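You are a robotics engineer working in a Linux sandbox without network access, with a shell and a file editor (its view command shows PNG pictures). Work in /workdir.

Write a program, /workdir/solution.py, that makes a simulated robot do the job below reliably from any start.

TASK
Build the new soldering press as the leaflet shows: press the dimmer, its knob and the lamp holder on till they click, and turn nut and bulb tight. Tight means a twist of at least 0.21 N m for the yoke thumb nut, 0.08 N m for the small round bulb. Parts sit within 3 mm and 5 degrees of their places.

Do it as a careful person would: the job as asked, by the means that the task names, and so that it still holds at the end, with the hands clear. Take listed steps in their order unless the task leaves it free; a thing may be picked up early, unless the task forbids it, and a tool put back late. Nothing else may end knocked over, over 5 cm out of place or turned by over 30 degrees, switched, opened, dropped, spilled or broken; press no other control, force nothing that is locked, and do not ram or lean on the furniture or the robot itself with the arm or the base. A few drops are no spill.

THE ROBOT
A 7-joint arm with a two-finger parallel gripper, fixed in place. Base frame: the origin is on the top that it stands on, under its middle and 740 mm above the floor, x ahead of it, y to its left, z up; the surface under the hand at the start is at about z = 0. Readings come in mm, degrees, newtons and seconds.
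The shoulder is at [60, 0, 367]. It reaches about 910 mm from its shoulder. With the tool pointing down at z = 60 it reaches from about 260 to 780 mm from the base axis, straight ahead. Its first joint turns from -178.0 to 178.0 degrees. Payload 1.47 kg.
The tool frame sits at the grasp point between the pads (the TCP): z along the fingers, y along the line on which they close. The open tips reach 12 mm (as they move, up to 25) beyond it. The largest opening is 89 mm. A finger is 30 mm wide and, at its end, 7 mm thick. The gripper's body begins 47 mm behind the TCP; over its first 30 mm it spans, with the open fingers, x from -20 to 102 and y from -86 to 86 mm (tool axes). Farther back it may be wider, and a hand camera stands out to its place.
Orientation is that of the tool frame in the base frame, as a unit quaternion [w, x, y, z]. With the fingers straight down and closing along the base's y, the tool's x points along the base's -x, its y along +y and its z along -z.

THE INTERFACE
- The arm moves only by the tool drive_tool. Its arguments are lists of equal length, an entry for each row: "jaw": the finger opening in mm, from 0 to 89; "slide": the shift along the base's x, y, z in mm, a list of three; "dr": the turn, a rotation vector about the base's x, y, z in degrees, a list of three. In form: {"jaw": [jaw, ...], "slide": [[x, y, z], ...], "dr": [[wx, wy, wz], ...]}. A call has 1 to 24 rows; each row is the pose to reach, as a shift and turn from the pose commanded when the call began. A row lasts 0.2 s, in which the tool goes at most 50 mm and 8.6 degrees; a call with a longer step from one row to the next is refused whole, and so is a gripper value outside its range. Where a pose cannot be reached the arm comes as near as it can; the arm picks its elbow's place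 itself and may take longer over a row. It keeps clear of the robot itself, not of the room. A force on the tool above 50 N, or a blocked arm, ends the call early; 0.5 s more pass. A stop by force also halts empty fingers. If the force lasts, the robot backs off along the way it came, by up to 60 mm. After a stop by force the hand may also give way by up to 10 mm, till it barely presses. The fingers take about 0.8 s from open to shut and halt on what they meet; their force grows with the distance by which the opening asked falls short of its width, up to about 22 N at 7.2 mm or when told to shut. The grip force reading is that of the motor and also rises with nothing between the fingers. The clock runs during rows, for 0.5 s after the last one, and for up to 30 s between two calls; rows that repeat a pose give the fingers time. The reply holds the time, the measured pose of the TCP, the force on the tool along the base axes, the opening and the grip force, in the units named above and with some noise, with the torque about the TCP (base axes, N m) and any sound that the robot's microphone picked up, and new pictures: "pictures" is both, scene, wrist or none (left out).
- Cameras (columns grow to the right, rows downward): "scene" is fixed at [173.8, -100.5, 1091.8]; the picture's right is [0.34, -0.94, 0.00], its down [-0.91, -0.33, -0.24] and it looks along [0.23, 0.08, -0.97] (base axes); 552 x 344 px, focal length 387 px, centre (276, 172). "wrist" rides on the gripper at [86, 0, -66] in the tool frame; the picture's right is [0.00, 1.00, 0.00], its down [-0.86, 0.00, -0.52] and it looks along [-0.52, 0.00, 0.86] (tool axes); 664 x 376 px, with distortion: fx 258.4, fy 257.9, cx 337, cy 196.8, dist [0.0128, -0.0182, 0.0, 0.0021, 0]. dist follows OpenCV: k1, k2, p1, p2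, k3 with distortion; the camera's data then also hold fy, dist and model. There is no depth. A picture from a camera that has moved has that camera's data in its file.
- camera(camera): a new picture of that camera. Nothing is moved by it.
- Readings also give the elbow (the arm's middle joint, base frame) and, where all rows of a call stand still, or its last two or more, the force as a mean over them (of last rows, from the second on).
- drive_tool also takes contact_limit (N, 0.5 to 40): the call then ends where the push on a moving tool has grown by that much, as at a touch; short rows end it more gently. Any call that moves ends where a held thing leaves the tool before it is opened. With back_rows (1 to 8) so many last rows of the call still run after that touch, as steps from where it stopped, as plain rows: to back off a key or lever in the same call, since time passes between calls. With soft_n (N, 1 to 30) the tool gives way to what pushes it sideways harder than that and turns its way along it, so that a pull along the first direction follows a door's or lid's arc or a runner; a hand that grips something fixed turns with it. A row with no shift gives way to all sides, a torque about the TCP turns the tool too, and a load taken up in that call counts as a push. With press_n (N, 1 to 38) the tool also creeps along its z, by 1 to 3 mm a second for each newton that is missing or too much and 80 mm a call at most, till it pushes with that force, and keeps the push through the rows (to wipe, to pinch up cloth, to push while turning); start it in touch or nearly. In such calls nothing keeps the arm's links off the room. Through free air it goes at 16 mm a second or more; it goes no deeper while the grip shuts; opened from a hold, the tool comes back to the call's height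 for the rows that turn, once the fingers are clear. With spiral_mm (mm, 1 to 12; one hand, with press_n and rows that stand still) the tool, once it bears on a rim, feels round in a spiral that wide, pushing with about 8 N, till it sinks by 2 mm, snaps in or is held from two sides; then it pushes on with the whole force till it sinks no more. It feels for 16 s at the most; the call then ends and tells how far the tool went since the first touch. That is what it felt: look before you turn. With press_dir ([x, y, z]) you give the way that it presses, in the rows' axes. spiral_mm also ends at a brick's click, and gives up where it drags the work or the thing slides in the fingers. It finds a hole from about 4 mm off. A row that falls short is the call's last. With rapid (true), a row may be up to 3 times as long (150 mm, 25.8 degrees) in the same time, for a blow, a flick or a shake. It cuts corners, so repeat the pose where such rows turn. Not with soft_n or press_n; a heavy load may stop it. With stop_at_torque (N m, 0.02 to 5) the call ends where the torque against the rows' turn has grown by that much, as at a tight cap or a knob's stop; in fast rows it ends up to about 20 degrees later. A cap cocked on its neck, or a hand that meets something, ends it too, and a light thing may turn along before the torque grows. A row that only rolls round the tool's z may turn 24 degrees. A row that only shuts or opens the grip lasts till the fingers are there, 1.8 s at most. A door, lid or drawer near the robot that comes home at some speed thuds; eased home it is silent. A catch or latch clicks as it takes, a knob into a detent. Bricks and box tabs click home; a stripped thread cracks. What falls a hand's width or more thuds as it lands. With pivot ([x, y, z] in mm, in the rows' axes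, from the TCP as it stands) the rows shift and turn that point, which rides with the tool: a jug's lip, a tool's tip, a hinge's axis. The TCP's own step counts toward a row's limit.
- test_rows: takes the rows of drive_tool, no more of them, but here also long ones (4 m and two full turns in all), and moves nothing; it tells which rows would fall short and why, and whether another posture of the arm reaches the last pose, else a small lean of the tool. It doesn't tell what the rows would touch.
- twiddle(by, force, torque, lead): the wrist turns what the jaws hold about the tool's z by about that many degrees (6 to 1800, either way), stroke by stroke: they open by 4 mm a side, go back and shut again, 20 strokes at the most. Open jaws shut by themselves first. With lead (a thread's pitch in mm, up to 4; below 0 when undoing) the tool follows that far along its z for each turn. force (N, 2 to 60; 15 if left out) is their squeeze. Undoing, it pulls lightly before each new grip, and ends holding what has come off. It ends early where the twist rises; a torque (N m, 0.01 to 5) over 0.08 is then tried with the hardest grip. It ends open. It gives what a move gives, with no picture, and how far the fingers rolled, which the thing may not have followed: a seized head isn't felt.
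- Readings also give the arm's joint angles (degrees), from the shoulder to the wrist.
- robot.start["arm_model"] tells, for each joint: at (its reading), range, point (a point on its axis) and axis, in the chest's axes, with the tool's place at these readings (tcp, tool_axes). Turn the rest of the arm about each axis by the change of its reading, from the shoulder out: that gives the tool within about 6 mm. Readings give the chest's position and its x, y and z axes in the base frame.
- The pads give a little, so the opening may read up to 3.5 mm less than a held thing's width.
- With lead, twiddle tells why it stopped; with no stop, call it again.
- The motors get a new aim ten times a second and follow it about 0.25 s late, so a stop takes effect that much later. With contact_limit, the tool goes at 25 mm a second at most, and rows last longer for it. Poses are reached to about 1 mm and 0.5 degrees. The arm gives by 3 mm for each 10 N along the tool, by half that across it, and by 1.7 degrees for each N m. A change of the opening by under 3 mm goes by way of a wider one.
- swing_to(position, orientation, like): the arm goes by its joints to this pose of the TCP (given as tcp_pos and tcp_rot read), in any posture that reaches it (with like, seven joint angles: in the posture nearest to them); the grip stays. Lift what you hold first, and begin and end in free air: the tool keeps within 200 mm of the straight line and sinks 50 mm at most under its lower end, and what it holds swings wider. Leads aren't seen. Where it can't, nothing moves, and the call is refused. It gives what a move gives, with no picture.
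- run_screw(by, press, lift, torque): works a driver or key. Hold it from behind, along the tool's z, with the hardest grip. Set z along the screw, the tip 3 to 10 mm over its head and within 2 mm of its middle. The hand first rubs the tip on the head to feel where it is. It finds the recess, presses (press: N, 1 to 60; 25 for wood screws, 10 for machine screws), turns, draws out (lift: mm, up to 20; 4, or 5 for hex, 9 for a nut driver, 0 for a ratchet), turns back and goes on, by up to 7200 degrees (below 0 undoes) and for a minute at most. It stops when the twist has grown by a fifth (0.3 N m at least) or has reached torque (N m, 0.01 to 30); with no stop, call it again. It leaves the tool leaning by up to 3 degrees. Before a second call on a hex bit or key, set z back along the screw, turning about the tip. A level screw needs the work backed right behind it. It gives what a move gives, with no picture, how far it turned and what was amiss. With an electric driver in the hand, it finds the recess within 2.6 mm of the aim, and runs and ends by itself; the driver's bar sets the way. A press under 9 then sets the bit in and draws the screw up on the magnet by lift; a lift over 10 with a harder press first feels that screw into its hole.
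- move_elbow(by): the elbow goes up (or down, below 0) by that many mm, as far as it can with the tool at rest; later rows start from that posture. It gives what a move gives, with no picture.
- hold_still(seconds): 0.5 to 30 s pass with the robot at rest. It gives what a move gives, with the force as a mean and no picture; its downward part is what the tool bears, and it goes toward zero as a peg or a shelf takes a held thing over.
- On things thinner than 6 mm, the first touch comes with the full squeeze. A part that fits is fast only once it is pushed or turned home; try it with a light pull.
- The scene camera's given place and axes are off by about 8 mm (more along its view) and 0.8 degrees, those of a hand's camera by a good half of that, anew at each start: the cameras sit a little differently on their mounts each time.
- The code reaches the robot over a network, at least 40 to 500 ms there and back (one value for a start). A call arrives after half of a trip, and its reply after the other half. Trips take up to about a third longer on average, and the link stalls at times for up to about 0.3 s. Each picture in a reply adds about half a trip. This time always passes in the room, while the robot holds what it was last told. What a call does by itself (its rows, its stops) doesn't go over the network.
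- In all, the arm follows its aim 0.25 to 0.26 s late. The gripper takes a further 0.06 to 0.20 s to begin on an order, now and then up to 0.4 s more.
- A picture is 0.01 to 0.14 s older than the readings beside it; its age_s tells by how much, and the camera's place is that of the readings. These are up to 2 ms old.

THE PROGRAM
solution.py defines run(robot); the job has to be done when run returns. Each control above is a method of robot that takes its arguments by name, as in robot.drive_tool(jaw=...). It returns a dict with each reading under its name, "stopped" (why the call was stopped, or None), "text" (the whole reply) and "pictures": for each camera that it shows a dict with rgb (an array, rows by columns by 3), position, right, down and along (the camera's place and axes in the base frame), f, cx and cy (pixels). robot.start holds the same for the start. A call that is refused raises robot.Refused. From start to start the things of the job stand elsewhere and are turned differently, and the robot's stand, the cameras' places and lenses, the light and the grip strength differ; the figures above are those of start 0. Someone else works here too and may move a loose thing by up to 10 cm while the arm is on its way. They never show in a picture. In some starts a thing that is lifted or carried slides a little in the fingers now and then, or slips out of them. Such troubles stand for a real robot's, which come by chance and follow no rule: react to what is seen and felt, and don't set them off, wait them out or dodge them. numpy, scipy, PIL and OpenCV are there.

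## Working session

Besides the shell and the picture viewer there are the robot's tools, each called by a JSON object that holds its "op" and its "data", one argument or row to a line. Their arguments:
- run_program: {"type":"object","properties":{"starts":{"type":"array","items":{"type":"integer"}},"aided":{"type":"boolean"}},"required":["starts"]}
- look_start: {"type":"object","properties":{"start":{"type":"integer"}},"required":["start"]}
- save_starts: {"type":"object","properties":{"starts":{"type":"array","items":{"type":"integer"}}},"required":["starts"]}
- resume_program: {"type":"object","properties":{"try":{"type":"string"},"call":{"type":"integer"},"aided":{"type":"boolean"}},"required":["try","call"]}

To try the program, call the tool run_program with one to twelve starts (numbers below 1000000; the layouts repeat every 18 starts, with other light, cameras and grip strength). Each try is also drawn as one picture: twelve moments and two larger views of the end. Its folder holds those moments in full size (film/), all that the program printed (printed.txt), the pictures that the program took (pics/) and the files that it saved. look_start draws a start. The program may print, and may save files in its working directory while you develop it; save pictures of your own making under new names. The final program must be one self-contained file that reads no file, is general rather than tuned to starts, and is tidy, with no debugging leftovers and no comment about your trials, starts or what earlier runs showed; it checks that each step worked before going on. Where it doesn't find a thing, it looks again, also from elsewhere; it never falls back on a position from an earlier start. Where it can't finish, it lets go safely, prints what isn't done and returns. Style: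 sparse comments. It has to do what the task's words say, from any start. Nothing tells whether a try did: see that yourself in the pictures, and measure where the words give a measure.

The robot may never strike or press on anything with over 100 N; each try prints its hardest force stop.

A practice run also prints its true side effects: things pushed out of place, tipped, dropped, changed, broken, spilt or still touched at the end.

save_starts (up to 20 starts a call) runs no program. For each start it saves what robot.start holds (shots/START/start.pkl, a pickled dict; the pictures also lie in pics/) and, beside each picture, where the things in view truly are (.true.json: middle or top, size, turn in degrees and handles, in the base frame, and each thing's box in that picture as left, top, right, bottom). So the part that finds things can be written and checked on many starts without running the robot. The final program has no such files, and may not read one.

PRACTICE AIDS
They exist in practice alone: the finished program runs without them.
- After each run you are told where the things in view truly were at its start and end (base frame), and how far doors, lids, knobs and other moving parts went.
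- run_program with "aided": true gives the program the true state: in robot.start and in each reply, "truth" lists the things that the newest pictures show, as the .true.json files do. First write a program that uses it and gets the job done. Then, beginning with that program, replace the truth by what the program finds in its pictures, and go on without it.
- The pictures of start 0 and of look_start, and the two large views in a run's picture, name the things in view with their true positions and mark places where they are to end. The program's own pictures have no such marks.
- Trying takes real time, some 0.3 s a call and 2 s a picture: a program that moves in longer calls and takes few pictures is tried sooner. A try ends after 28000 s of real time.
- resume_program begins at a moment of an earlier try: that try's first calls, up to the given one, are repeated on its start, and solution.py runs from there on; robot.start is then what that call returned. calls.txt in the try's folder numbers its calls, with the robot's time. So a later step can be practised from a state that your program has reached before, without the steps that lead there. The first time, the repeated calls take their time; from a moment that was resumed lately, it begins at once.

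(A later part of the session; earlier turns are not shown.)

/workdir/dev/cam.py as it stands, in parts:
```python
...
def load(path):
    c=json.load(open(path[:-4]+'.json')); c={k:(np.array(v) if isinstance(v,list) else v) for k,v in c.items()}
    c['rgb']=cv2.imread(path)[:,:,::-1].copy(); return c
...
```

```bash
cd /workdir && cat src/60_grasp.py src/65_handle.py
```

```text
# ---------------------------------------------------------------- choosing grasps

PAD, SLACK, BACK, HOVER = 34.0, 11.0, 45.0, 14.0


def open_and_shut(width):
    """The hand's spheres round a part of this width; all but the fingers' get a margin."""
    spheres = np.vstack([hand_balls(width + SLACK), hand_balls(width)])
    spheres[:, 3] += np.interp(spheres[:, 2], (-60, -10), (4, 0))
    return np.unique(spheres, axis=0)


class Grasps:
    """Tool poses in the part's frame, with the widths that they close on and how poorly they hold."""

    def __init__(self, poses, widths, costs):
        self.poses, self.widths, self.costs = np.array(poses), np.array(widths), np.array(costs)

    @classmethod
    def on(cls, part):
        found = []
        weight = np.average(part.shape.balls[:, :3], 0, part.shape.balls[:, 3] ** 3)
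        for axis, width, centre, half in part.grips:
            across, tip, half = np.cross(Z, axis), tip_reach(width), np.array(half, float)
            face = centre + np.array([(a, a, b) for a, b in product(np.linspace(-1, 1, 11), repeat=2)]) * half
            along = np.eye(3)[half.argmax()] * half.max()
            anchors = centre + np.outer((-0.55, 0, 0.55) if half.max() > 21 else [0], along)
            hand = hand_balls(width + SLACK)
            hand = np.vstack([hand - (0, 0, back, 0) for back in (0, 15, 30)])
            for pitch, side in product(range(-170, 181, 10), (1, -1) if part.turns == 1 else [1]):
                z = np.sin(np.radians(pitch)) * across - np.cos(np.radians(pitch)) * Z
                for anchor, bite in product(anchors, (-6, -2, 1, 4, 8, 13, 19)):
                    G = frame(np.cross(side * axis, z), side * axis, z, anchor - z * (tip - bite))
                    p = apply(inv(G), face)
                    p = p[(np.abs(p[:, 0]) < 15) & (p[:, 2] < tip) & (p[:, 2] > tip - PAD)]
                    if len(p) > 10 and tip - p[:, 2].min() > 6:
                        lever = np.linalg.norm(np.cross(apply(G, p.mean(0)) - weight, Z))
                        cost = (8 / (np.linalg.norm(p[:, ::2].std(0)) + 2) + max(0, 13 - tip + p[:, 2].min()) / 4
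                                + abs(p[:, 0].mean()) / 8 + lever / 25)
                        if clearance(placed(G, hand), part.shape.blocks)[0] > 2.5:
                            found.append((G, width, cost))
        return cls(*zip(*found))


def strain(T, hand, blocks, rise):
    """What speaks against these tool poses, for a part that comes or goes straight up and a hand that
    comes or goes along its fingers."""
    cost = (np.degrees(np.arccos(np.clip(-T[:, 2, 2], -1, 1))) / 40) ** 2 + 4 * np.abs(T[:, 2, 1])
    live = np.flatnonzero((T[:, 2, 2] < 0.05) & (np.abs(T[:, 2, 1]) < 0.55))
    least = np.full(len(T), 60.0)
    stations = [(0, 0), (rise, 0), (0, BACK), (0, 15)] + [(up, 0) for up in np.arange(18, rise - 5, 18)]
    for up, back in stations:
        P = shift(up * Z) @ T[live] @ shift(-back * Z)
        least[live] = np.minimum(least[live], clearance(placed(P, hand), blocks))
        live = live[least[live] > 1.2]
    seed, spare = None, np.full(len(T), 99.0)
    for up, back in stations[:3]:
        if len(live):
            q, room = solve(shift(up * Z) @ T[live] @ shift(-back * Z), seed, 12 if seed is None else 7)
            spare[live] = np.minimum(spare[live], room)
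            fine = (room > 2) & (clearance(arm_balls(q), blocks) > 10)
            live, seed = live[fine], q[fine]
    total = np.full(len(T), np.inf)
    if len(live):
        cost[live] += 2 * (solve(shift((rise + 70) * Z) @ T[live], seed, 8)[1] < 0)
    total[live] = (cost + 2.5 * np.exp(-least / 4) + 1.5 * np.exp(-spare / 10))[live]
    return total


def rate(poses, grasps, blocks, rise, wanted=True):
    """The strain for each pose of the part with each grasp."""
    costs = np.full((len(poses), len(grasps.poses)), np.inf)
    for width in np.unique(grasps.widths):
        some = np.flatnonzero((grasps.widths == width) & wanted)
        T = (np.array(poses)[:, None] @ grasps.poses[some]).reshape(-1, 4, 4)
        costs[:, some] = strain(T, open_and_shut(width), blocks, rise).reshape(len(poses), -1)
    return costs


def ways_round(part, T):
    """The poses that look the same as this one; a round part that lies is taken from its sides only."""
    poses = T @ part.spins
    return poses if part.turns else poses[np.abs(poses[:, 2, 0]) < 0.55]


Hold = namedtuple('Hold', 'pose grasp width')


class Planner(Watcher):
    """Chooses how to take a part, and whether to set it down on the way for another grasp."""

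    def __init__(self, robot):
        super().__init__(robot)
        self.grasps = {}

    def grasps_on(self, part):
        if part.shape not in self.grasps:
            self.grasps[part.shape] = Grasps.on(part)
        return self.grasps[part.shape]

    def lift(self, part):
        """How far the part has to go straight up to come free."""
        return max(20, self.sunk(part, part.pose) + 10)

    def rate_seat(self, step, grasps, wanted=True):
        """For each grasp the least strain at the seat, and the part's pose when it is let go."""
        part, seat = self.parts[step.part], self.seat(step)
        blocks = self.obstacles(part)
        best, where = np.full(len(grasps.poses), np.inf), np.zeros((len(grasps.poses), 4, 4))
        entry = seat @ shift(step.rims[0] * Z)
        eyes = ((shift(HOVER * Z) @ entry @ part.spins)[:, None] @ grasps.poses @ CAMERA)[..., :3, 3]
        blind = hidden(eyes.reshape(-1, 3), entry[:3, 3] + Z, moved(np.eye(4), self.base.blocks[-2:-1], 5))
        blind = 1.5 * blind.reshape(eyes.shape[:2])
        for drop in (0, 15, 30, 50, 75, 110) if step.slides else [0]:
            poses = seat @ shift(drop * Z) @ part.spins
            costs = rate(poses, grasps, blocks, step.rims[0] - drop + HOVER, wanted & (best > drop / 8 + 1.5))
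            costs += drop / 8 + blind
            better = costs.min(0) < best
            best[better], where[better] = costs.min(0)[better], poses[costs.argmin(0)[better]]
        return best, where

    def free_spot(self, part):
        grid = np.array([(x, y, 0) for x in range(-300, 301, 15) for y in range(-300, 216, 15)], float)
        spots = apply(self.base.pose, grid)
        probes = np.column_stack([spots + 12 * Z, np.full(len(spots), 60.0)])[:, None]
        tall = probes + (0, 0, 90, 30)
        blocks = self.zones + self.screens(part)
        room = np.minimum(clearance(probes, blocks), 25) + 0.5 * np.minimum(clearance(tall, blocks), 25)
        seam = np.abs(grid[:, 1] + 110) < 30
        reach = np.abs(np.linalg.norm(spots - SHOULDER * (1, 1, 0), axis=1) - 400)
        return spots[(room - 0.15 * reach - 10 * seam).argmax()]

    def stages(self, part, grasps, wanted=True):
        """Ways to set the part down on free bench: the poses that look alike, and their strains."""
        spot, blocks, found = shift(self.free_spot(part)), self.obstacles(part), []
        for rest in part.rests[:3 if part.turns else 2]:
            for yaw in part.yaws(rest, 45):
                poses = ways_round(part, spot @ turn(Z, yaw) @ rest)
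                found.append((poses, rate(poses, grasps, blocks, 20, wanted) + 3 + 3 * (rest[2, 2] < 0.99)))
        return found

    def plan(self, step):
        """How to take the part, and where to set it down first if that grasp does not do for its seat."""
        part = self.parts[step.part]
        grasps, poses = self.grasps_on(part), ways_round(part, part.pose)
        slant = np.degrees(np.arccos(np.clip(-grasps.poses[:, 2, 2], -1, 1)))
        for most in (15, 65, 181):
            taking = rate(poses, grasps, self.obstacles(part), self.lift(part), slant < most) + grasps.costs
            ahead = self.rate_seat(step, grasps, np.isfinite(taking.min(0)))[0]
            if (taking + ahead).min() < 4 + most / 16:
                break
        stage = [None] * len(ahead)
        if (taking + ahead).min() > 11:
            ahead, stages = self.rate_seat(step, grasps)[0], self.stages(part, grasps)
            for _ in range(2):
                rest_costs = [(costs + grasps.costs + ahead).min() for _, costs in stages]
                for (places, costs), onward in zip(stages, rest_costs):
                    for g in np.flatnonzero(costs.min(0) + onward < ahead):
                        ahead[g], stage[g] = costs[:, g].min() + onward, places[costs[:, g].argmin()]
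        k, g = np.unravel_index((taking + ahead).argmin(), taking.shape)
        if not np.isfinite(taking[k, g] + ahead[g]):
            raise Trouble(f'no grasp fits the {part.name}')
        note('plan', part.name, 'slant %.0f hold %.1f take %.1f ahead %.1f' % (slant[g], grasps.costs[g], taking[k, g] - grasps.costs[g], ahead[g]), 'stage' if stage[g] is not None else '', grasps.poses[g][:3, 3])
        return Hold(poses[k], grasps.poses[g], grasps.widths[g]), stage[g]
# ---------------------------------------------------------------- taking and letting go

def centred(H, grasp):
    """The part's pose in the tool's frame, once the fingers have pushed it to their middle."""
    at = apply(H @ grasp, 15 * Z)
    return shift(0, -at[1], 0) @ about(at, swing_onto(H[:3, :3] @ grasp[:3, 1], Y)) @ H


class Handler(Planner):
    def reach(self, part, views, hold):
        """Brings the open fingers round the part, after a last look at it."""
        T, grasp, self.width = hold
        self.set_jaw(hold.width + SLACK)
        self.go(T @ grasp @ shift(-BACK * Z))
        view = self.snap()
        near, both = (self.judge(part, T, some, (2, 2, 1, 1, 1, 3), FINE[1:]) for some in ([view], views + [view]))
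        note('before', part.name, 'score %.2f support %.2f n %d' % (near.score, near.support, near.count), gap(near.pose, T), gap(both.pose, T))
        if near.score < 0.45 and near.count > 25:
            raise Trouble(f'the {part.name} is no longer there')
        part.pose = T = part.levelled(both.pose) if T[2, 2] > 0.995 else both.pose
        self.straight(T @ grasp @ shift(-(BACK - 5) * Z))
        if not self.touch(T @ grasp, 6):
            self.back_off()
            raise Trouble(f'the fingers met something at the {part.name}')
        self.settle(T @ grasp, 0.6)

    def shut(self, part):
        self.set_jaw(0)
        note('closed', self.opening, self.width, self.reading['grasp_force'], self.force)
        if not self.width - 5 < self.opening < self.width + 2.5:
            self.width = max(self.width, self.opening)
            self.let_go()
            raise Trouble(f'the {part.name} is not between the fingers')

    def take(self, part, views, hold):
        self.reach(part, views, hold)
        self.shut(part)
        lift = self.lift(part)
        self.held, self.grasp = part, inv(centred(inv(self.tool) @ part.pose, hold.grasp))
        self.check_grasp(self.snap(), slides=False)
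        top = self.aim[2, 3] + lift
        for _ in range(3):
            if self.touch(shift((top - self.aim[2, 3]) * Z) @ self.aim, 12):
                return
        self.let_go()
        raise Trouble(f'the {part.name} does not come free')

    def check_grasp(self, view, slides=True):
        """Fits the held part to a picture, also for the case that it has slid down or turned between the pads."""
        part, tool = self.held, view.tool
        start, pad, y = tool @ inv(self.grasp), apply(tool, 15 * Z), tool[:3, 1]
        down = unit(y * y[2] - Z)

        def fitted(falls, angles, play):
            fits = [fit(part.shape, shift(fall * down) @ about(pad, turn(y, angle)) @ start, [view],
                        (0.25, 0.15, play[0], 0.1, play[1], 0.2), self.screens(part),
                        frame(np.cross(y, down), y, down), pad, FINE) for fall, angle in product(falls, angles)]
            for found in fits:
                found.score = found.support / part.shape.cover - np.dot(gap(found.pose, start), (0.006, 0.006))
            return max(fits, key=lambda found: found.score)

        best = steady = fitted([0], [0], (0.25, 0.25))
        if slides:
            fallen = fitted((0, 3, 6, 9, 13), [0], (1.5, 0.3))
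            turned = fitted((0, 3, 6, 9, 13), (-12, -6, 0, 6, 12), (1.5, 1.5))
            best = max((steady, fallen), key=lambda found: found.score)
            note('in hand', part.name, 'n %d' % steady.count, *[x for f in (steady, fallen, turned) for d in [inv(tool) @ f.pose @ inv(start) @ tool] for x in ('%.2f' % f.score, apply(d, 15 * Z) - 15 * Z, rotvec(d)[1])], 'TURNED' * int(turned.score > max(1.2 * best.score + 0.04, 0.3)))
            if turned.score > max(1.2 * best.score + 0.04, 0.3):
                best = turned
        note('held', part.name, '%.2f' % best.score, apply(inv(tool) @ best.pose @ inv(start) @ tool, 15 * Z) - 15 * Z)
        self.grasp = inv(best.pose) @ tool
        part.put(best.pose)

    def back_off(self):
        self.straight(self.aim @ shift(-BACK * Z), 10)

    def let_go(self):
        if self.held:
            self.held.put(self.tool @ inv(self.grasp))
        self.held = None
        self.set_jaw(self.width + SLACK)
        self.back_off()

    def set_down(self, place):
        self.go(shift(20 * Z) @ place @ self.grasp)
        self.check_grasp(self.snap())
        self.straight(shift(10 * Z) @ place @ self.grasp)
        self.touch(shift(-6 * Z) @ place @ self.grasp, 3, 1.5)
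        self.let_go()

    def put_aside(self):
        """Sets the held part down on free bench, as it is held if none of its steady poses can be reached."""
        part = self.held
        stages = self.stages(part, Grasps([self.grasp], [self.width], [0]))
        poses, costs = min(stages, key=lambda stage: stage[1].min())
        if np.isfinite(costs.min()):
            return self.set_down(poses[costs.argmin()])
        T = self.tool.copy()
        T[:3, 3] = self.free_spot(part)
        lowest = placed(T, self.hand())[0]
        self.go(shift((20 - (lowest[:, 2] - lowest[:, 3]).min()) * Z) @ T)
        self.touch(shift(-30 * Z) @ self.aim, 3, 1.5)
        self.let_go()
```

```bash
cd /workdir && cat src/68_mount.py src/70_job.py; cat dev/wrap.py dev/build.py
```

```text
# ---------------------------------------------------------------- mounting

PAD_FRICTION = 0.6


def stairs(top, bottom, rims):
    """Heights on the way down, close together where something may be met."""
    heights = []
    while top > bottom or not heights:
        top = max(bottom, top - (1.3 if any(-3 < top - rim < 7.5 for rim in rims) else 3.5))
        heights.append(top)
    return heights


class Guess:
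    """Where a hole may be, given the spots at which it was not. The fingers centre a part along their closing line."""
    GRID = np.stack(np.meshgrid(*[np.arange(-7, 7.1, 0.25)] * 2), -1)

    def __init__(self, closing):
        self.odds = (1 + ((self.GRID ** 2).sum(-1) + (self.GRID @ closing) ** 2) / 4) ** -2.2

    def next_after(self, missed):
        self.odds *= 1 - 0.9 * np.exp(-(np.linalg.norm(self.GRID - missed, axis=-1) / 0.7) ** 4)
        return self.GRID.reshape(-1, 2)[cv2.GaussianBlur(self.odds, (0, 0), 2).argmax()]


class Fitter(Handler):
    def over_seat(self, step):
        return (inv(self.seat(step)) @ self.tool @ inv(self.grasp))[:3, 3]

    def hover(self, step):
        """Brings the held part over its seat and lines it up; gives the height at which it is to be let go."""
        part, parent = self.held, self.things[step.parent]
        for _ in range(4):
            cost, where = self.rate_seat(step, Grasps([self.grasp], [self.width], [0]))
            if not np.isfinite(cost[0]):
                raise Trouble(f'the {part.name} cannot be seated with this grasp')
            spin = inv(self.seat(step)) @ where[0]
            drop, spin[2, 3] = spin[2, 3], step.rims[0]
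            planned = self.seat(step) @ spin @ self.grasp
            self.go(shift(HOVER * Z) @ planned)
            view = self.snap()
            if not self.refit(self.base, [view]):
                self.find_again(self.base)
                continue
            self.check_grasp(view)
            if parent is not self.base:
                self.refit(parent, [view])
            goal = self.seat(step) @ spin @ self.grasp
            if np.all(np.array(gap(goal, planned)) < (4, 3)):
                goal = shift(6 * Z) @ goal
                self.rows(line(self.aim, goal, 5, 2) + [goal])
                self.settle(goal, 0.45, inv(self.grasp)[:3, 3])
                return step.thread.release if step.thread else drop
        raise Trouble(f'the {part.name} could not be lined up')

    def lower(self, step, goal, tries):
        """Feels the held part down to this height over its seat; on a rim it tries spot after spot."""
        axes = self.seat(step)[:3, :3]
        inside = max(step.rims[-1] - 8, step.rims[-1] / 2)
        level, wanted, blocked, guess = np.inf, np.zeros(2), 0, None
        for _ in range(tries):
            top = self.over_seat(step)[2]
            heights = stairs(top, goal or -5, step.rims + [0])
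            arrived = self.rows([shift((h - top) * axes[:, 2]) @ self.aim for h in heights],
                                contact_limit=7 if top < inside else 3.5)
            *spot, height = self.over_seat(step)
            note('  at', np.array(spot + [height]), 'F', self.force, '' if arrived else 'touch')
            if arrived or height < goal + 2.5:
                return True
            if height < level - 3:
                blocked, guess = 0, Guess((self.tool[:3, 1] @ axes)[:2])
            level, blocked = height, blocked + 1
            if height < inside and blocked > 3:
                return True
            if height < inside or (blocked == 1 and min(abs(height - rim) for rim in step.rims) > 4):
                self.rows([shift(self.tool[:3, 3] - self.aim[:3, 3] + Z) @ self.aim])
                wanted = np.array(spot)
                continue
            last, wanted = wanted, guess.next_after(spot)
            lifted = shift(3 * axes[:, 2]) @ self.aim
            self.rows([lifted, lifted, shift(axes[:, :2] @ (wanted - (last + spot) / 2)) @ lifted])
        return False

    def insert(self, step):
        for tries in (14, 24, 36):
            if self.lower(step, self.hover(step), tries):
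                return
            self.raise_by(step.rims[0] + HOVER - self.over_seat(step)[2], step=5)
        raise Trouble(f'the {step.part} does not go in')

    def press(self, snaps):
        """Pushes the gripped part down till it has snapped, and lets go while the push is on."""
        for force in (3, 5, 7, 9, 12):
            eased = shift(0.15 * self.force * (1, 1, 0)) @ self.aim
            self.rows([eased] * 7, press_n=force, press_dir=[0, 0, -1])
            note('press', force, self.force, 'snaps', self.snaps, 'pops', self.pops)
            if self.snaps > snaps:
                break
        self.let_go()

    def press_again(self, part):
        grasps, poses = self.grasps_on(part), ways_round(part, part.pose)
        costs = rate(shift(-2 * Z) @ poses, grasps, self.obstacles(part), 4) + grasps.costs
        k, g = np.unravel_index(costs.argmin(), costs.shape)
        if not np.isfinite(costs[k, g]):
            raise Trouble(f'no grasp fits the {part.name}')
        note('press again', part.name, 'slant %.0f' % angle_between(grasps.poses[g][:3, 2], -Z))
        self.reach(part, [], Hold(poses[k], grasps.poses[g], grasps.widths[g]))
        snaps = self.snaps
        self.shut(part)
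        self.press(snaps)

    def secure(self):
        """Presses the mounted snap-on parts, the nearest first, until all have clicked and none has come off."""
        parts = [self.parts[name] for name, step in STEPS.items() if step.click and self.parts[name].parent]
        parts.sort(key=lambda part: np.linalg.norm((part.parent if part.parent in parts else part).middle
                                                   - self.tool[:3, 3]))
        for part in parts * 3:
            if self.snaps - self.pops < len(parts):
                self.press_again(part)
        if self.snaps - self.pops < len(parts):
            raise Trouble('a snap-on part does not click')

    def screw_grasp(self, step):
        """The tool's pose round a threaded part at the start of the longest free roll, its joints, and that roll."""
        part = self.parts[step.part]
        _, width, centre, half = part.grips[0]
        tips = centre[2] - (half[2] or 11)
        T = frame(Y, X, -Z, apply(self.seat(step), (tips + tip_reach(width)) * Z))
        T = T @ turn(Z, -first_guess(T[None])[0, 6])
        q = solve(T)[0][0]
        angles = np.arange(-165, 166, 5)
        poses = np.array([T @ turn(Z, a - q[6]) for a in angles])
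        room = np.min([clearance(placed(shift(up * Z) @ poses, open_and_shut(width)), self.obstacles(part))
                       for up in (0, BACK / 2, BACK)], 0)
        runs = [list(run) for free, run in groupby(range(len(angles)), lambda i: room[i] > 2.5) if free]
        if not runs:
            raise Trouble(f'there is no room to turn the {part.name}')
        run = max(runs, key=len)
        stroke = min(len(run) - 1, int(72 / step.thread.pitch))
        first = run[(len(run) - 1 - stroke) // 2]
        return poses[first], np.append(q[:6], angles[first]), 5 * stroke

    def roll(self, angle):
        if not self.swing(self.tool @ turn(Z, angle), self.joints + np.eye(7)[6] * angle):
            raise Trouble(f'stopped while turning: {self.reading["stopped"]}')

    def pinch(self, force):
        """Closes bit by bit on a fixed part; tells whether the grip got so hard before the part pushed to a side."""
        for jaw in np.arange(self.width + 1.3, self.width - 10, -1.3):
            self.rows([self.aim] * 3, jaw)
            note('   jaw', jaw, self.opening, self.reading['grasp_force'], 'side %.2f' % (self.force @ self.tool[:3, 1]), self.force)
            if abs(self.force @ self.tool[:3, 1]) > max(1.6, force / 2):
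                return False
            if self.reading['grasp_force'] > force:
                break
        return True

    def centred_on_grip(self, T):
        """The pose moved along the closing line to where the pinched part is felt to be."""
        y = self.tool[:3, 1]
        side = self.force @ y
        off = side / 7 + np.sign(side) * (abs(side) > 1) * np.clip(self.opening - self.width, 0, 3) / 2
        return shift(y * ((self.tool[:3, 3] - T[:3, 3]) @ y + off)) @ T

    def twist(self):
        """The mean torque with which the part resists being turned clockwise."""
        twists = []
        while len(twists) < 2 or (len(twists) < 6 and np.mean(twists) > 0.025):
            twists.append(self.call('hold_still', seconds=0.5)['ft_torque'][2])
        return np.mean(twists)

    def screw(self, step):
        """Turns the part down and tight in strokes. A light grip, which slips, limits the torque."""
        part, torque = self.parts[step.part], step.thread.torque
        self.width = part.grips[0][1]
        T, q, stroke = self.screw_grasp(step)
        T = shift((part.middle - T[:3, 3]) * (0.5, 0.5, 0)) @ T
        firm = 1000 * torque / (PAD_FRICTION * self.width)
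        force, twist, there = firm / 2, 0, False
        for count in range(26):
            if there:
                self.roll(q[6] - self.joints[6])
            else:
                self.set_jaw(self.width + SLACK)
                self.go(T @ shift(-BACK * Z), q)
                if not self.touch(T, 4):
                    self.back_off()
                    raise Trouble(f'the fingers met something at the {part.name}')
            self.settle(T, 0.3)
            pops = self.pops
            note('  settled', self.tool[:3, 3] - T[:3, 3], 'axis', T[:3, 3] - self.seat(step)[:3, 3], 'stroke', stroke)
            if self.pinch(max(force, firm * count / 18)) and self.pops == pops:
                T = self.centred_on_grip(T)
                self.roll(min(stroke, 30) if twist > 0.4 * torque else stroke)
                twist = self.twist()
                note('turned', 'twist %.3f' % twist, self.reading['grasp_force'], 'side %.2f' % (self.force @ self.tool[:3, 1]), self.force, self.tool[:3, 3] - T[:3, 3])
                if twist > 0.4 * torque:
                    force = max(firm, self.reading['grasp_force'] + 1)
            there = self.pops == pops
            if there:
                T = self.centred_on_grip(T)
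            self.set_jaw(self.width + SLACK)
            if not there:
                self.back_off()
                self.secure()
                twist = 0
            elif twist > torque:
                return self.back_off()
        self.back_off()
        raise Trouble(f'the {part.name} does not come tight')
# ---------------------------------------------------------------- the job

class Builder(Fitter):
    def __init__(self, robot):
        super().__init__(robot)
        self.done = set()

    def accept(self, step, T, screwed):
        """Keeps the part with what carries it, if this pose is its seat or, till it is screwed down, its thread."""
        part, seat = self.parts[step.part], self.seat(step)
        x, y, height = (inv(seat) @ T)[:3, 3]
        angle = min(gap(T, place)[1] for place in seat @ part.spins) if part.turns else angle_between(T[:3, 2], Z)
        fine = np.hypot(x, y) < 2.8 and -2.8 < height < (11 if step.thread and not screwed else 2.8) and angle < 4.5
        if fine:
            part.put(part.levelled(T), self.things[step.parent])
        return fine

    def in_seat(self, step, views, screwed):
        part, seat = self.parts[step.part], self.seat(step)
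        place = min(seat @ part.spins, key=lambda T: gap(T, part.pose)[1])
        rests = [0] + step.rims[-1:] + ([4, 8] if step.thread else [])
        best = max((self.judge(part, place @ shift(h * Z), views, (1, 1, 2, 1.5, 1.5, 2)) for h in rests),
                   key=lambda found: found.score)
        note('seated?', part.name, 'score %.2f support %.2f n %d' % (best.score, best.support, best.count), (inv(seat) @ best.pose)[:3, 3], 'tilt %.1f' % angle_between(best.pose[:3, 2], Z))
        return best.score > FOUND and self.accept(step, best.pose, screwed)

    def confirm(self, step, views, screwed=True):
        """Looks from several sides whether the part is in its seat."""
        part = self.parts[step.part]
        size = np.diff(part.shape.bounds, axis=0)[0]
        middle = apply(self.seat(step), part.shape.middle)
        for lean in (45, 35, 55):
            views = views + self.look(middle, 150 + 0.7 * size.max(), lean, views, part, size.min() / 2)
            if len(views) > 1 and self.in_seat(step, views[-2:], screwed):
                return True
        return False

    def mount(self, step):
        """Takes the part to its seat, by way of the bench if it needs another grasp."""
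        part = self.parts[step.part]
        for _ in range(4):
            views = self.locate(part)
            if self.accept(step, part.pose, screwed=False):
                return
            hold, stage = self.plan(step)
            self.take(part, views, hold)
            if stage is None:
                break
            self.set_down(stage)
        else:
            raise Trouble(f'the {part.name} could not be taken the right way round')
        snaps = self.snaps
        self.insert(step)
        if step.click:
            self.press(snaps)
        else:
            self.let_go()
        if not self.confirm(step, [self.snap()], screwed=False):
            raise Trouble(f'the {part.name} is not in its seat')

    def assemble(self, step):
        self.mount(step)
        self.secure()
        if step.thread:
            self.screw(step)
            if not self.confirm(step, [self.snap()]):
                raise Trouble(f'the {step.part} is not screwed home')
        self.done.add(step.part)

    def review(self):
        """Looks whether the base is in place, and the mounted parts that nothing else holds down."""
        views = []
        for _ in range(3):
            views += self.look(apply(self.base.pose, (0, -10, 80)), 330, 40, views, self.base)
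        if not self.refit(self.base, views):
            self.find_again(self.base)
        covered = {STEPS[name].parent for name in self.done}
        for name, step in STEPS.items():
            if name in self.done - covered and not step.slides:
                if not self.in_seat(step, views, True) and not self.confirm(step, []):
                    self.done.remove(name)

    def recover(self, trouble):
        self.resume()
        if self.held:
            self.put_aside()
        if isinstance(trouble, Dropped):
            self.set_jaw(self.width + SLACK)
            self.touch(self.aim @ shift(-BACK * Z), 8)
        if isinstance(trouble, Dropped) or 'stopped' in str(trouble):
            self.review()

    def build(self):
        setbacks = dict.fromkeys(STEPS, 0)
        while len(self.done) < len(STEPS):
            step = next(step for name, step in STEPS.items() if name not in self.done)
            checkpoint(self, step.part)
            try:
                self.assemble(step)
                if len(self.done) == len(STEPS):
                    self.review()
            except Trouble as trouble:
                print(f'{step.part}: {trouble}')
                setbacks[step.part] += 1
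                if setbacks[step.part] > 5:
                    return
                with suppress(Trouble):
                    self.recover(trouble)

    def leave(self):
        if self.held:
            self.put_aside()
        self.look(apply(self.base.pose, (0, -60, 100)), 420, 20, subject=self.base)


def run(robot):
    builder = Builder(robot)
    try:
        restore(builder) or builder.survey()
        builder.build()
        builder.leave()
    except Trouble as trouble:
        print(trouble)
    missing = [name for name in STEPS if name not in builder.done]
    print('Not done: ' + ', '.join(missing) if missing else 'The press is built.')


# ---- dev logging
import pickle as _pickle, time as _time, traceback as _tb, os as _os
np.set_printoptions(precision=1, suppress=True, linewidth=250)
_L = None
_marks = []
RESUME = None
def note(*a):
    def f(x):
        if isinstance(x, (float, np.floating)): return '%.1f' % x
        if isinstance(x, tuple): return '(' + ' '.join(f(y) for y in x) + ')'
        if isinstance(x, np.ndarray): return '[' + ' '.join('%.1f' % y for y in x.ravel()) + ']'
        return str(x)
    print('%d/%.0fs' % (len(_L.log) - 1, _L.t), *[f(x) for x in a])
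def keep(kind, **kw):
    _marks.append(dict(kind=kind, call=len(_L.log) - 1, **kw))
def _state(b):
    return dict(pairs=list(b.lens.pairs[:40]), drift=b.lens.drift, mount=b.lens.mount, gain=b.lens.gain, zones=b.zones, aim=b.aim, jaw=b.jaw, done=set(b.done), width=b.width, snaps=b.snaps, pops=b.pops, lost={n: p.lost_at for n, p in b.parts.items()},
                held=b.held and b.held.name, grasp=b.grasp,
                things={n: (t.parent and t.parent.name, t.local) for n, t in b.things.items()})
class _Guard(BaseException): pass
STEP_LIMIT, RUN_LIMIT = 600, 3000
_t0 = [None, None]
def checkpoint(b, name):
    if _t0[1] != name: _t0[:] = _L.t, name
    note('=====', name); keep('state', name=name, state=_state(b)); _dump()
def _dump():
    _pickle.dump(_marks, open('marks.pkl', 'wb'))
def restore(b):
    global _B
    _B = b
    if RESUME is None: return False
    s = _pickle.loads(RESUME)
    b.lens.mount, b.lens.gain, b.zones, b.aim, b.jaw, b.done, b.width, b.grasp = (s[k] for k in ('mount', 'gain', 'zones', 'aim', 'jaw', 'done', 'width', 'grasp'))
    b.lens.pairs, b.lens.drift = s['pairs'], s['drift']
    b.held = b.things.get(s['held']); b.done = set(b.done); b.snaps, b.pops = s['snaps'], s['pops']
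    for n, p in s.get('lost', {}).items(): b.parts[n].lost_at = p
    for n, (p, T) in s['things'].items(): b.things[n].parent, b.things[n].local = b.things.get(p), T
    return True
class _Logger:
    def __init__(s, robot):
        s._r = robot; s.Refused = robot.Refused; s.start = robot.start; s.log = [('start', {}, s._slim(robot.start))]; s.t = s.t0 = robot.start.get('t', 0)
    def _slim(s, r):
        r = dict(r)
        if r.get('pictures'):
            r['pictures'] = {k: dict(p, rgb=cv2.imencode('.png', p['rgb'])[1]) for k, p in r['pictures'].items()}
        return r
    def __getattr__(s, name):
        def f(**kw):
            if _t0[0] is not None and (s.t - _t0[0] > STEP_LIMIT or s.t - s.t0 > RUN_LIMIT): raise _Guard('TIME GUARD')
            try: r = getattr(s._r, name)(**kw)
            except s.Refused as e:
                s.log.append((name, kw, str(e))); raise
            s.t = r.get('t', s.t)
            s.log.append((name, kw, s._slim(r)))
            if r.get('heard'): note('HEARD', r['heard'], 'in', name)
            if r.get('stopped') and 'changed by as much' not in r['stopped']: note('STOP', r['stopped'][:90])
            if name == 'camera': keep('picture', state=_state(_B))
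            return r
        return f
_run = run
def run(robot):
    global _L
    L = _L = _Logger(robot); t = _time.time(); c = _time.process_time()
    import sys, io
    out, sys.stdout = sys.stdout, open('notes.txt', 'w', buffering=1)
    try: _run(L)
    except (Exception, _Guard): print(_tb.format_exc())
    finally:
        sys.stdout.close(); sys.stdout = out
        _dump(); _pickle.dump(L.log, open('log.pkl', 'wb')); print('wall %.0f cpu %.0f calls %d' % (_time.time() - t, _time.process_time() - c, len(L.log)))
        print(open('notes.txt').read()[-100:])
"""build.py [final] | [resume RUN START STEP] [extra dev file ...]"""
import sys,glob,pickle,re,ast
args=sys.argv[1:]; files=sorted(glob.glob('/workdir/src/*.py')); tail=''
if args[:1]==['resume']:
    marks=pickle.load(open('/workdir/runs/%03d_start%s/marks.pkl'%(int(args[1]),args[2]),'rb'))
    m=[m for m in marks if (m['kind']=='state' and m['name']==args[3]) or str(m['call'])==args[3]][0]
    tail='RESUME = %r\n'%pickle.dumps(m['state']); print('resume at call',m['call']); args=args[4:]
final='final' in args
extra=[f'/workdir/dev/{a}.py' for a in args if a!='final']+([] if final else ['/workdir/dev/wrap.py'])
text='\n\n\n'.join(open(f).read().strip('\n') for f in files+extra)+'\n'+tail
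if final:
    text=''.join(l for l in text.splitlines(True) if not l.lstrip().startswith(('note(','checkpoint(','keep('))).replace('restore(builder) or ','')
open('/workdir/solution.py','w').write(text); compile(text,'solution.py','exec'); print(len(text.splitlines()),'lines')
```

```bash
cd /workdir && cat dev/lib.py dev/exp3.py dev/show.sh dev/sub.py; python - <<'E'
import pickle
for n in range(11,21):
    import glob
    for d in glob.glob('runs/%03d_*'%n):
        try: L=pickle.load(open(d+'/log.pkl','rb'))
        except Exception as e: print(d,'nolog'); continue
        tw=[(i,kw,r.get('heard') if isinstance(r,dict) else r) for i,(nm,kw,r) in enumerate(L) if nm=='twiddle']
        print(d,len(L),tw)
E
```

```text
import sys,glob,pickle,time,json,os
for _f in sorted(glob.glob('/workdir/src/*.py')): exec(compile(open(_f).read(),_f,'exec'))
np.set_printoptions(precision=2,suppress=True,linewidth=170)
def rundir(run): return '/workdir/runs/%03d_start%d'%run
def load_log(run):
    log=pickle.load(open(rundir(run)+'/log.pkl','rb'))
    for n,kw,r in log:
        if isinstance(r,dict):
            for p in (r.get('pictures') or {}).values(): p['rgb']=cv2.imdecode(p['rgb'],-1)
    return log
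def log_views(log,mount):
    out=[]; last=None
    for i,(n,kw,r) in enumerate(log):
        if not isinstance(r,dict): continue
        if 'tcp_pos' in r: last=r
        if 'wrist' in (r.get('pictures') or {}):
            v=View(r['pictures']['wrist'],mount,tool_pose(last),last['opening']); v.call=i; out.append(v)
    return out
def gam(im,g=.7): return (255*(im/255.)**g).astype(np.uint8)
def draw(view,items,size=400,screens=(),span=None,text=None,centre=None):
    P=[view.visible(s,T,screens)[0] for s,T in items]; U=view.project(np.vstack(P))
    if not len(U) and centre is None: return np.zeros((size,size,3),np.uint8)
    c=(U.max(0)+U.min(0))/2 if centre is None else view.project(centre); k=size/(span or ((U.max(0)-U.min(0)).max()+16))
    M=np.array([[k,0,size/2-k*c[0]],[0,k,size/2-k*c[1]]])
    im=cv2.warpAffine(gam(view.rgb),M,(size,size),flags=cv2.INTER_CUBIC)
    for u in U@M[:,:2].T+M[:,2]: cv2.circle(im,tuple(int(a*8) for a in u),7,(0,255,255),-1,cv2.LINE_AA,3)
    if text: cv2.putText(im,text,(3,14),0,.45,(255,255,0),1)
    return im
def overlay(view,items,text=None,k=1):
    im=cv2.resize(gam(view.rgb),None,fx=k,fy=k,interpolation=cv2.INTER_CUBIC)
    for s,T in items:
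        for u in view.project(view.visible(s,T)[0]): cv2.circle(im,tuple(int(((a+.5)*k-.5)*8) for a in u),5,(0,255,255),-1,cv2.LINE_AA,3)
    if text: cv2.putText(im,text,(5,20),0,.7,(255,255,0),2)
    return im
def sheet(ims,name='v/a.png',n=4):
    ims=list(ims)
    while len(ims)%n: ims.append(ims[0]*0)
    cv2.imwrite('/workdir/'+name,np.vstack([np.hstack(ims[k:k+n]) for k in range(0,len(ims),n)])[:,:,::-1])
SURVEYS=[(8,s) for s in range(11)]+[(9,12),(9,14),(9,17)]
def survey(run):
    log=load_log(run); B,mount=pickle.load(open(rundir(run)+'/cal.pkl','rb'))
    lens=Lens(); lens.mount=mount; V=log_views(log,lens)[1:]; truth={}; lens.gain=(YELLOW/np.median(np.vstack([v.colours(base_shape(),B)[0] for v in V]),0)).astype(np.float32)
    for n,kw,r in log:
        if isinstance(r,dict):
            for t in r.get('truth') or []:
                truth.setdefault((t['name'],round(t['centre'][0]/8),round(t['centre'][1]/8)),t)
    return V,B,list(truth.values())
def mosaic(V,T,xr,yr,z=0,cell=2,grid=100,screens=()):
    g=np.stack(np.broadcast_arrays(np.arange(*xr,cell),np.arange(yr[1],yr[0],-cell)[:,None],float(z)),-1); P=apply(T,g)
    acc=0;W=1e-9
    for v in V:
        u=v.project(P).astype(np.float32); w=cv2.remap(v.open_sight(screens),u,None,1)*np.maximum(unit(v.eye-P)[...,2],0)**30
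        acc=acc+v.sample(v.rgb,u)*w[...,None]; W=W+w
    im=gam(acc/W[...,None])
    for x in range(-1000,1001,grid):
        i=int((x-xr[0])/cell); j=int((yr[1]-x)/cell)
        cv2.line(im,(i,0),(i,8),(0,0,255)); cv2.putText(im,str(x),(i-10,20),0,.35,(0,0,255)); cv2.line(im,(0,j),(8,j),(0,0,255)); cv2.putText(im,str(x),(10,j+4),0,.35,(0,0,255))
        for y in range(-1000,1001,grid): cv2.circle(im,(i,int((yr[1]-y)/cell)),1,(0,0,255),-1)
    return im
NAMES={'pegged anvil':'anvil','plug nest':'nest','dimmer unit':'dimmer','heat knob':'knob','yoke thumb nut':'nut','pine carriage':'carriage','top yoke':'yoke','heat guard':'guard','plug-in lamp holder':'holder','small round bulb':'bulb','guide rod':'rod','nylon spacer':'spacer','return spring':'spring','press iron':'iron'}
def truth_pose(t):
    n=NAMES[t['name']]
    return shift(t['centre'])@turn(Z,t['yaw'])@shift(0,{'carriage':28,'yoke':-23.5}.get(n,0),-t['size'][2]/2)
exec('def fitdims'+open('/workdir/dev/measure.py').read().split('def fitdims')[1])
def side(v,T,w,z0,z1,k=4,step=10):
    P,axis=T[:3,3],T[:3,2]
    d=unit(P+axis*(z0+z1)/2-v.eye); u=unit(np.cross(d,axis))
    g=np.stack(np.meshgrid(np.arange(-w,w,1/k),np.arange(z1,z0,-1/k)),-1); Q=P+g[...,:1]*u+g[...,1:]*axis
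    im=gam(v.sample(v.rgb,v.project(Q)),.6)
    for z in range(int(np.ceil(z0/step))*step,int(z1),step):
        y=int((z1-z)*k); cv2.line(im,(0,y),(8,y),(0,255,255),1); cv2.putText(im,str(z),(10,y+4),0,.35,(0,255,255),1)
    for x in range(-20,21,5): cv2.line(im,(int((x+w)*k),0),(int((x+w)*k),12 if x%10==0 else 6),(0,255,255),1)
    return im
def note(*a): pass
def keep(*a,**k): pass
class FakeRobot:
    start=dict(tcp_rot=[0,0,1,0],tcp_pos=[400,0,300],ft_force=[0,0,0])
class Run:
    """A logged run: r.view(call), r.world(call) -> Builder as it was when that picture was taken."""
    def __init__(s,n,start):
        s.log=load_log((n,start)); s.marks=pickle.load(open(rundir((n,start))+'/marks.pkl','rb')); s.start=start
        s.states={m['call']:m['state'] for m in s.marks if m['kind']=='picture'}
        s.lens=Lens(); last=s.states[max(s.states)]; s.lens.mount,s.lens.gain=last['mount'],last['gain']
        s.views={v.call:v for v in log_views(s.log,s.lens)}
        for v in s.views.values(): s.lens.compare(v.given[:3,3],v.tool)
        s.fix=np.eye(4) if 'drift' in last else s.lens.drift
    def world(s,call):
        st=s.states[min(c for c in s.states if c>=call)] if call<=max(s.states) else s.states[max(s.states)]; b=Builder(FakeRobot); b.lens=s.lens
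        b.zones,b.aim,b.jaw,b.done,b.width,b.grasp=(st[k] for k in('zones','aim','jaw','done','width','grasp')); b.held=b.things.get(st['held'])
        for n,(p,T) in st['things'].items(): b.things[n].parent,b.things[n].local=b.things.get(p),(T if p or T is None else s.fix@T)
        b.reading=[r for n,k,r in s.log[:call+1] if isinstance(r,dict) and 'tcp_pos' in r][-1]
        return b
    def truth(s,call,name):
        return [t for t in s.log[call][2].get('truth') or [] if NAMES.get(t['name'])==name.split()[-1]]
    def calls(s,a,b):
        for i in range(a,b):
            n,kw,r=s.log[i]
            k={x:(y if x not in('slide','dr','jaw') else np.round(y[-1],1)) for x,y in kw.items()}
            if not isinstance(r,dict): print(i,n,k,r); continue
            if 'tcp_pos' not in r: print(i,n); continue
            print(i,n,len(kw.get('jaw',[])),*['%s=%s'%x for x in k.items() if x[0] not in('position','orientation','like')],'->',r['t'],r['tcp_pos'],r.get('mean force') or r['ft_force'],r['opening'],r.get('heard',''),(r['stopped'] or '')[:40])
def run(robot):
    b = Builder(robot); restore(b); b.resume(); st = STEPS['bulb']; part = b.parts['bulb']
    b.width = 44.6
    part.put(b.seat(st) @ shift(7 * Z), b.parts['holder'])
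    T, q, stroke = b.screw_grasp(part)
    T[:2, 3] = 429.4, 169.1
    def rep(tag): note(tag, '%.1f' % b.reading['t'], b.tool[:3, 3] - T[:3, 3], b.joints, 'F', '%.2f %.2f %.2f' % tuple(b.force), 'M', np.array(b.reading['ft_torque']) * 100, b.opening, b.reading['grasp_force'], b.reading.get('heard') or '')
    b.set_jaw(56); b.go(T @ shift(-BACK * Z), q); b.touch(T, 4); rep('there')
    for k in range(4): b.rows([b.aim] * 3); rep('still')
    def sw(a, d=(0, 0, 0)):
        b.swing(shift(d) @ T @ turn(Z, a), q + np.eye(7)[6] * a); rep('swing %d' % a)
    for a in (0, 150, 0, 150, 300, 0, 25, 0, 25, 0, 0): sw(a)
    for k in range(3): b.rows([b.aim] * 3); rep('still')
    rng = np.random.default_rng(0)
    for k in range(6): sw(0, (0.15 * k, 0, 0))
    for k in range(6): sw(0, (0, 0.15 * k, 0))
    for k in range(4): sw(0, (0, 0, 0.3 * k))
    sw(0)
    for j in (48, 47, 46, 45.5, 45, 44.5, 44, 43.5, 43): b.rows([b.aim] * 4, j); rep('jaw %.1f' % j)
    b.set_jaw(56); sw(90)
    for j in (48, 47, 46, 45.5, 45, 44.5, 44, 43.5, 43): b.rows([b.aim] * 4, j); rep('jaw %.1f' % j)
    b.set_jaw(56); rep('open')
    b.call('drive_tool', jaw=list(np.linspace(50, 47, 10)), slide=[[0, 0, 0]] * 10, dr=[[0, 0, 0]] * 10); rep('ramp')
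    b.set_jaw(56); rep('open')
#!/bin/bash
# show.sh RUN START [grep -v pattern]
sed -E "s/[\"']stopped in row [0-9]*: the force on the tool changed[^]]*/TOUCH/; s/'mean force: [^']*',? ?//; s/stopped in row [0-9]*: //; s/; the commanded pose is now the measured one//; s/the tool went since the first touch/went/; s/np.float64//g" runs/$(printf %03d $1)_start$2/notes.txt | grep -v "${3:-XXXX}" | cut -c1-${4:-190}
def sub(path, *pairs):
    path='/workdir/'+path; s=open(path).read()
    for a,b in pairs:
        assert s.count(a)==1,(path,a,s.count(a))
        s=s.replace(a,b)
    open(path,'w').write(s)
def cut(path,a,b,new):
    path='/workdir/'+path; s=open(path).read(); i=s.index(a); j=s.index(b,i) if b else len(s)
    open(path,'w').write(s[:i]+new+s[j:])
runs/011_start6 353 []
runs/011_start7 288 []
runs/011_start14 97 []
runs/011_start0 290 []
runs/011_start17 190 []
runs/012_start7 65 []
runs/013_start7 39 []
runs/014_start7 36 []
runs/015_start7 44 []
runs/016_start7 215 []
runs/017_start7 95 []
runs/018_start7 34 []
runs/019_start14 178 []
runs/019_start0 419 []
runs/019_start7 700 []
runs/019_start10 700 []
runs/019_start12 700 []
runs/019_start3 nolog
runs/020_start7 64 []
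```

```bash
cd /workdir && grep -l twiddle runs/0{10,11,12,13,14,15,16,17,18}*/calls.txt; python - <<'E'
import pickle,numpy as np
np.set_printoptions(precision=2,suppress=True,linewidth=200)
for d in ('runs/018_start7',):
    L=pickle.load(open(d+'/log.pkl','rb'))
    for i,(nm,kw,r) in enumerate(L):
        if not isinstance(r,dict) or 'tcp_pos' not in r: continue
        print(i,nm,len(kw.get('jaw',[])),kw.get('jaw',[0])[-1], np.round(kw.get('dr',[[0,0,0]])[-1][2],1),[k for k in kw if k not in('jaw','slide','dr','position','orientation','like')],r['t'],r['tcp_pos'],r['joint angles'],r.get('mean force') or r['ft_force'],r['ft_torque'][2],r['opening'],r['grasp_force'],r.get('heard',''))
E
```

```text
runs/010_start12/calls.txt
runs/010_start7/calls.txt
0 start 0 0 0 [] 429.8 [428.3, 167.6, 110.0] [24.3, 13.7, 0.1, 142.7, 0.2, 23.6, -125.8] [0.2, -0.3, 0.7] 0.03 54.1 0.1 
1 drive_tool 1 54 -0.0 [] 430.9 [429.8, 169.3, 107.5] [24.3, 14.4, 0.2, 142.3, 0.2, 23.3, -125.6] [0.0, -0.3, -0.5] -0.02 54.1 0.0 
2 drive_tool 1 54 0.0 ['contact_limit'] 431.9 [429.9, 169.4, 107.6] [24.3, 14.4, 0.2, 142.2, 0.2, 23.3, -125.6] [0.5, -0.3, 0.6] 0.0 54.1 0.0 
3 drive_tool 1 54 0.0 ['contact_limit'] 432.9 [430.0, 169.2, 106.2] [24.3, 14.6, 0.2, 142.2, 0.2, 23.1, -125.6] [0.4, 0.1, -0.1] -0.07 54.1 0.0 
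4 drive_tool 1 54 0.0 ['contact_limit'] 433.8 [430.0, 169.2, 106.3] [24.3, 14.6, 0.2, 142.2, 0.2, 23.1, -125.6] [0.1, 0.3, 0.0] -0.01 54.1 0.0 
5 drive_tool 1 54 0.0 ['contact_limit'] 434.8 [429.1, 169.2, 106.4] [24.4, 14.5, 0.2, 142.4, 0.2, 23.0, -125.5] [-0.2, -0.1, -1.0] 0.01 54.1 0.0 
6 swing_to 0 0 0 [] 435.9 [429.1, 169.4, 106.4] [23.3, 14.5, 1.2, 142.4, -0.5, 23.0, -130.2] [0.4, -1.3, 0.2] 0.03 54.1 0.0 
7 swing_to 0 0 0 [] 437.3 [429.3, 168.9, 106.3] [22.8, 14.5, 1.6, 142.4, -0.7, 23.1, -150.2] [0.2, -0.7, -0.3] 0.01 54.1 0.1 
8 drive_tool 1 48.0 0.0 [] 439.0 [429.3, 169.0, 106.2] [22.8, 14.5, 1.6, 142.4, -0.7, 23.1, -150.1] [0.08, 0.18, 0.1] 0.01 47.8 0.1 
9 drive_tool 1 42.0 0.0 [] 440.2 [429.3, 169.1, 107.5] [22.8, 14.3, 1.6, 142.4, -0.7, 23.2, -150.0] [-0.86, -0.01, 1.48] 0.02 44.8 6.2 
10 swing_to 0 0 0 [] 441.2 [429.3, 169.1, 107.5] [23.4, 14.3, 1.1, 142.4, -0.4, 23.2, -146.6] [0.0, -0.7, 0.3] 0.16 44.8 5.7 
11 swing_to 0 0 0 [] 442.3 [429.3, 169.1, 107.5] [23.9, 14.3, 0.6, 142.4, -0.1, 23.2, -143.2] [0.1, -0.2, -0.3] 0.15 44.8 6.7 
12 swing_to 0 0 0 [] 443.4 [429.1, 169.0, 107.5] [24.5, 14.3, 0.1, 142.4, 0.2, 23.2, -139.7] [0.5, 0.8, -2.2] 0.14 44.8 6.3 
13 swing_to 0 0 0 [] 444.4 [429.4, 169.0, 107.5] [25.1, 14.3, -0.5, 142.4, 0.4, 23.2, -136.2] [0.5, -1.1, -0.3] 0.15 44.4 5.5 
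14 swing_to 0 0 0 [] 445.5 [429.1, 169.0, 107.5] [25.7, 14.3, -1.0, 142.4, 0.7, 23.3, -132.7] [0.5, -0.1, -1.8] 0.17 43.8 5.6 
15 swing_to 0 0 0 [] 446.6 [429.7, 168.9, 107.6] [26.2, 14.3, -1.5, 142.4, 1.0, 23.2, -129.4] [0.0, -0.8, 0.6] 0.15 44.6 6.0 
16 swing_to 0 0 0 [] 447.6 [429.1, 169.1, 107.6] [26.9, 14.2, -2.1, 142.5, 1.1, 23.2, -125.7] [0.1, -0.5, -2.6] 0.17 44.8 6.1 
17 swing_to 0 0 0 [] 448.7 [429.6, 168.9, 107.6] [27.4, 14.3, -2.6, 142.3, 1.4, 23.3, -122.2] [-0.9, -0.9, -0.2] 0.18 44.8 5.9 
18 swing_to 0 0 0 [] 449.8 [429.6, 168.8, 107.6] [28.0, 14.3, -3.2, 142.3, 1.7, 23.3, -118.4] [-0.3, -0.9, 0.4] 0.12 44.5 5.8 
19 swing_to 0 0 0 [] 450.9 [429.4, 168.9, 107.6] [28.6, 14.3, -3.7, 142.3, 2.0, 23.4, -115.0] [-0.4, 0.3, 1.1] 0.17 44.5 5.7 
20 swing_to 0 0 0 [] 451.9 [429.2, 169.1, 107.6] [29.2, 14.3, -4.2, 142.3, 2.3, 23.4, -111.7] [0.5, 0.3, 0.0] 0.18 44.5 5.9 
21 swing_to 0 0 0 [] 453.0 [429.0, 169.2, 107.6] [29.8, 14.3, -4.7, 142.3, 2.7, 23.5, -108.3] [0.9, 1.1, -1.8] 0.17 44.8 6.3 
22 swing_to 0 0 0 [] 454.0 [429.4, 168.9, 107.7] [30.3, 14.4, -5.3, 142.3, 3.0, 23.5, -104.9] [-0.3, -1.1, 0.0] 0.15 44.8 6.5 
23 swing_to 0 0 0 [] 455.1 [429.0, 169.2, 107.7] [30.9, 14.4, -5.8, 142.2, 3.3, 23.6, -101.4] [1.5, 0.5, -1.0] 0.14 44.2 6.4 
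24 drive_tool 1 50.0 0.0 [] 456.3 [429.4, 169.3, 107.9] [30.9, 14.4, -5.8, 142.2, 3.3, 23.7, -101.0] [0.0, 0.33, -0.23] 0.05 49.6 0.0 
25 drive_tool 3 50.0 0.0 ['contact_limit'] 457.7 [430.7, 170.3, 107.7] [30.9, 14.6, -5.8, 141.8, 3.3, 23.8, -101.0] [-0.17, -0.07, -0.15] 0.03 49.6 0.1 
26 drive_tool 3 50.0 0.0 ['contact_limit'] 459.1 [431.8, 170.1, 107.6] [30.8, 14.8, -5.7, 141.6, 3.3, 23.9, -101.1] [-0.43, 0.12, -0.11] 0.01 49.6 0.5 
27 drive_tool 3 50.0 0.0 ['contact_limit'] 460.5 [431.7, 170.7, 108.3] [30.9, 14.7, -5.7, 141.5, 3.3, 24.1, -101.0] [-1.19, -0.71, -0.19] -0.03 50.0 0.7 
28 drive_tool 3 50.0 0.0 ['contact_limit'] 461.9 [431.9, 170.6, 108.2] [30.9, 14.7, -5.7, 141.5, 3.3, 24.1, -101.0] [-2.37, -0.26, 0.11] -0.04 50.0 0.4 
29 drive_tool 3 50.0 0.0 ['contact_limit'] 463.3 [432.2, 170.7, 108.1] [30.9, 14.8, -5.7, 141.3, 3.3, 24.3, -100.9] [-3.38, -1.43, 0.38] -0.04 50.5 2.0 
30 drive_tool 3 50.0 0.0 ['contact_limit'] 464.7 [433.9, 171.3, 108.0] [30.8, 15.0, -5.7, 141.1, 3.3, 24.1, -101.0] [-0.6, -0.32, 0.46] 0.02 49.4 0.1 pop
31 drive_tool 1 50.0 0.0 [] 465.7 [429.6, 168.9, 108.3] [30.8, 14.3, -5.7, 142.2, 3.2, 23.7, -101.0] [0.3, 0.2, -0.3] 0.01 49.4 0.0 
32 drive_tool 2 50.0 0.0 [] 466.9 [428.7, 169.1, 148.4] [31.0, 7.4, -6.2, 142.1, 1.3, 30.6, -99.6] [0.1, 0.5, -0.2] 0.0 49.4 0.1 
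```

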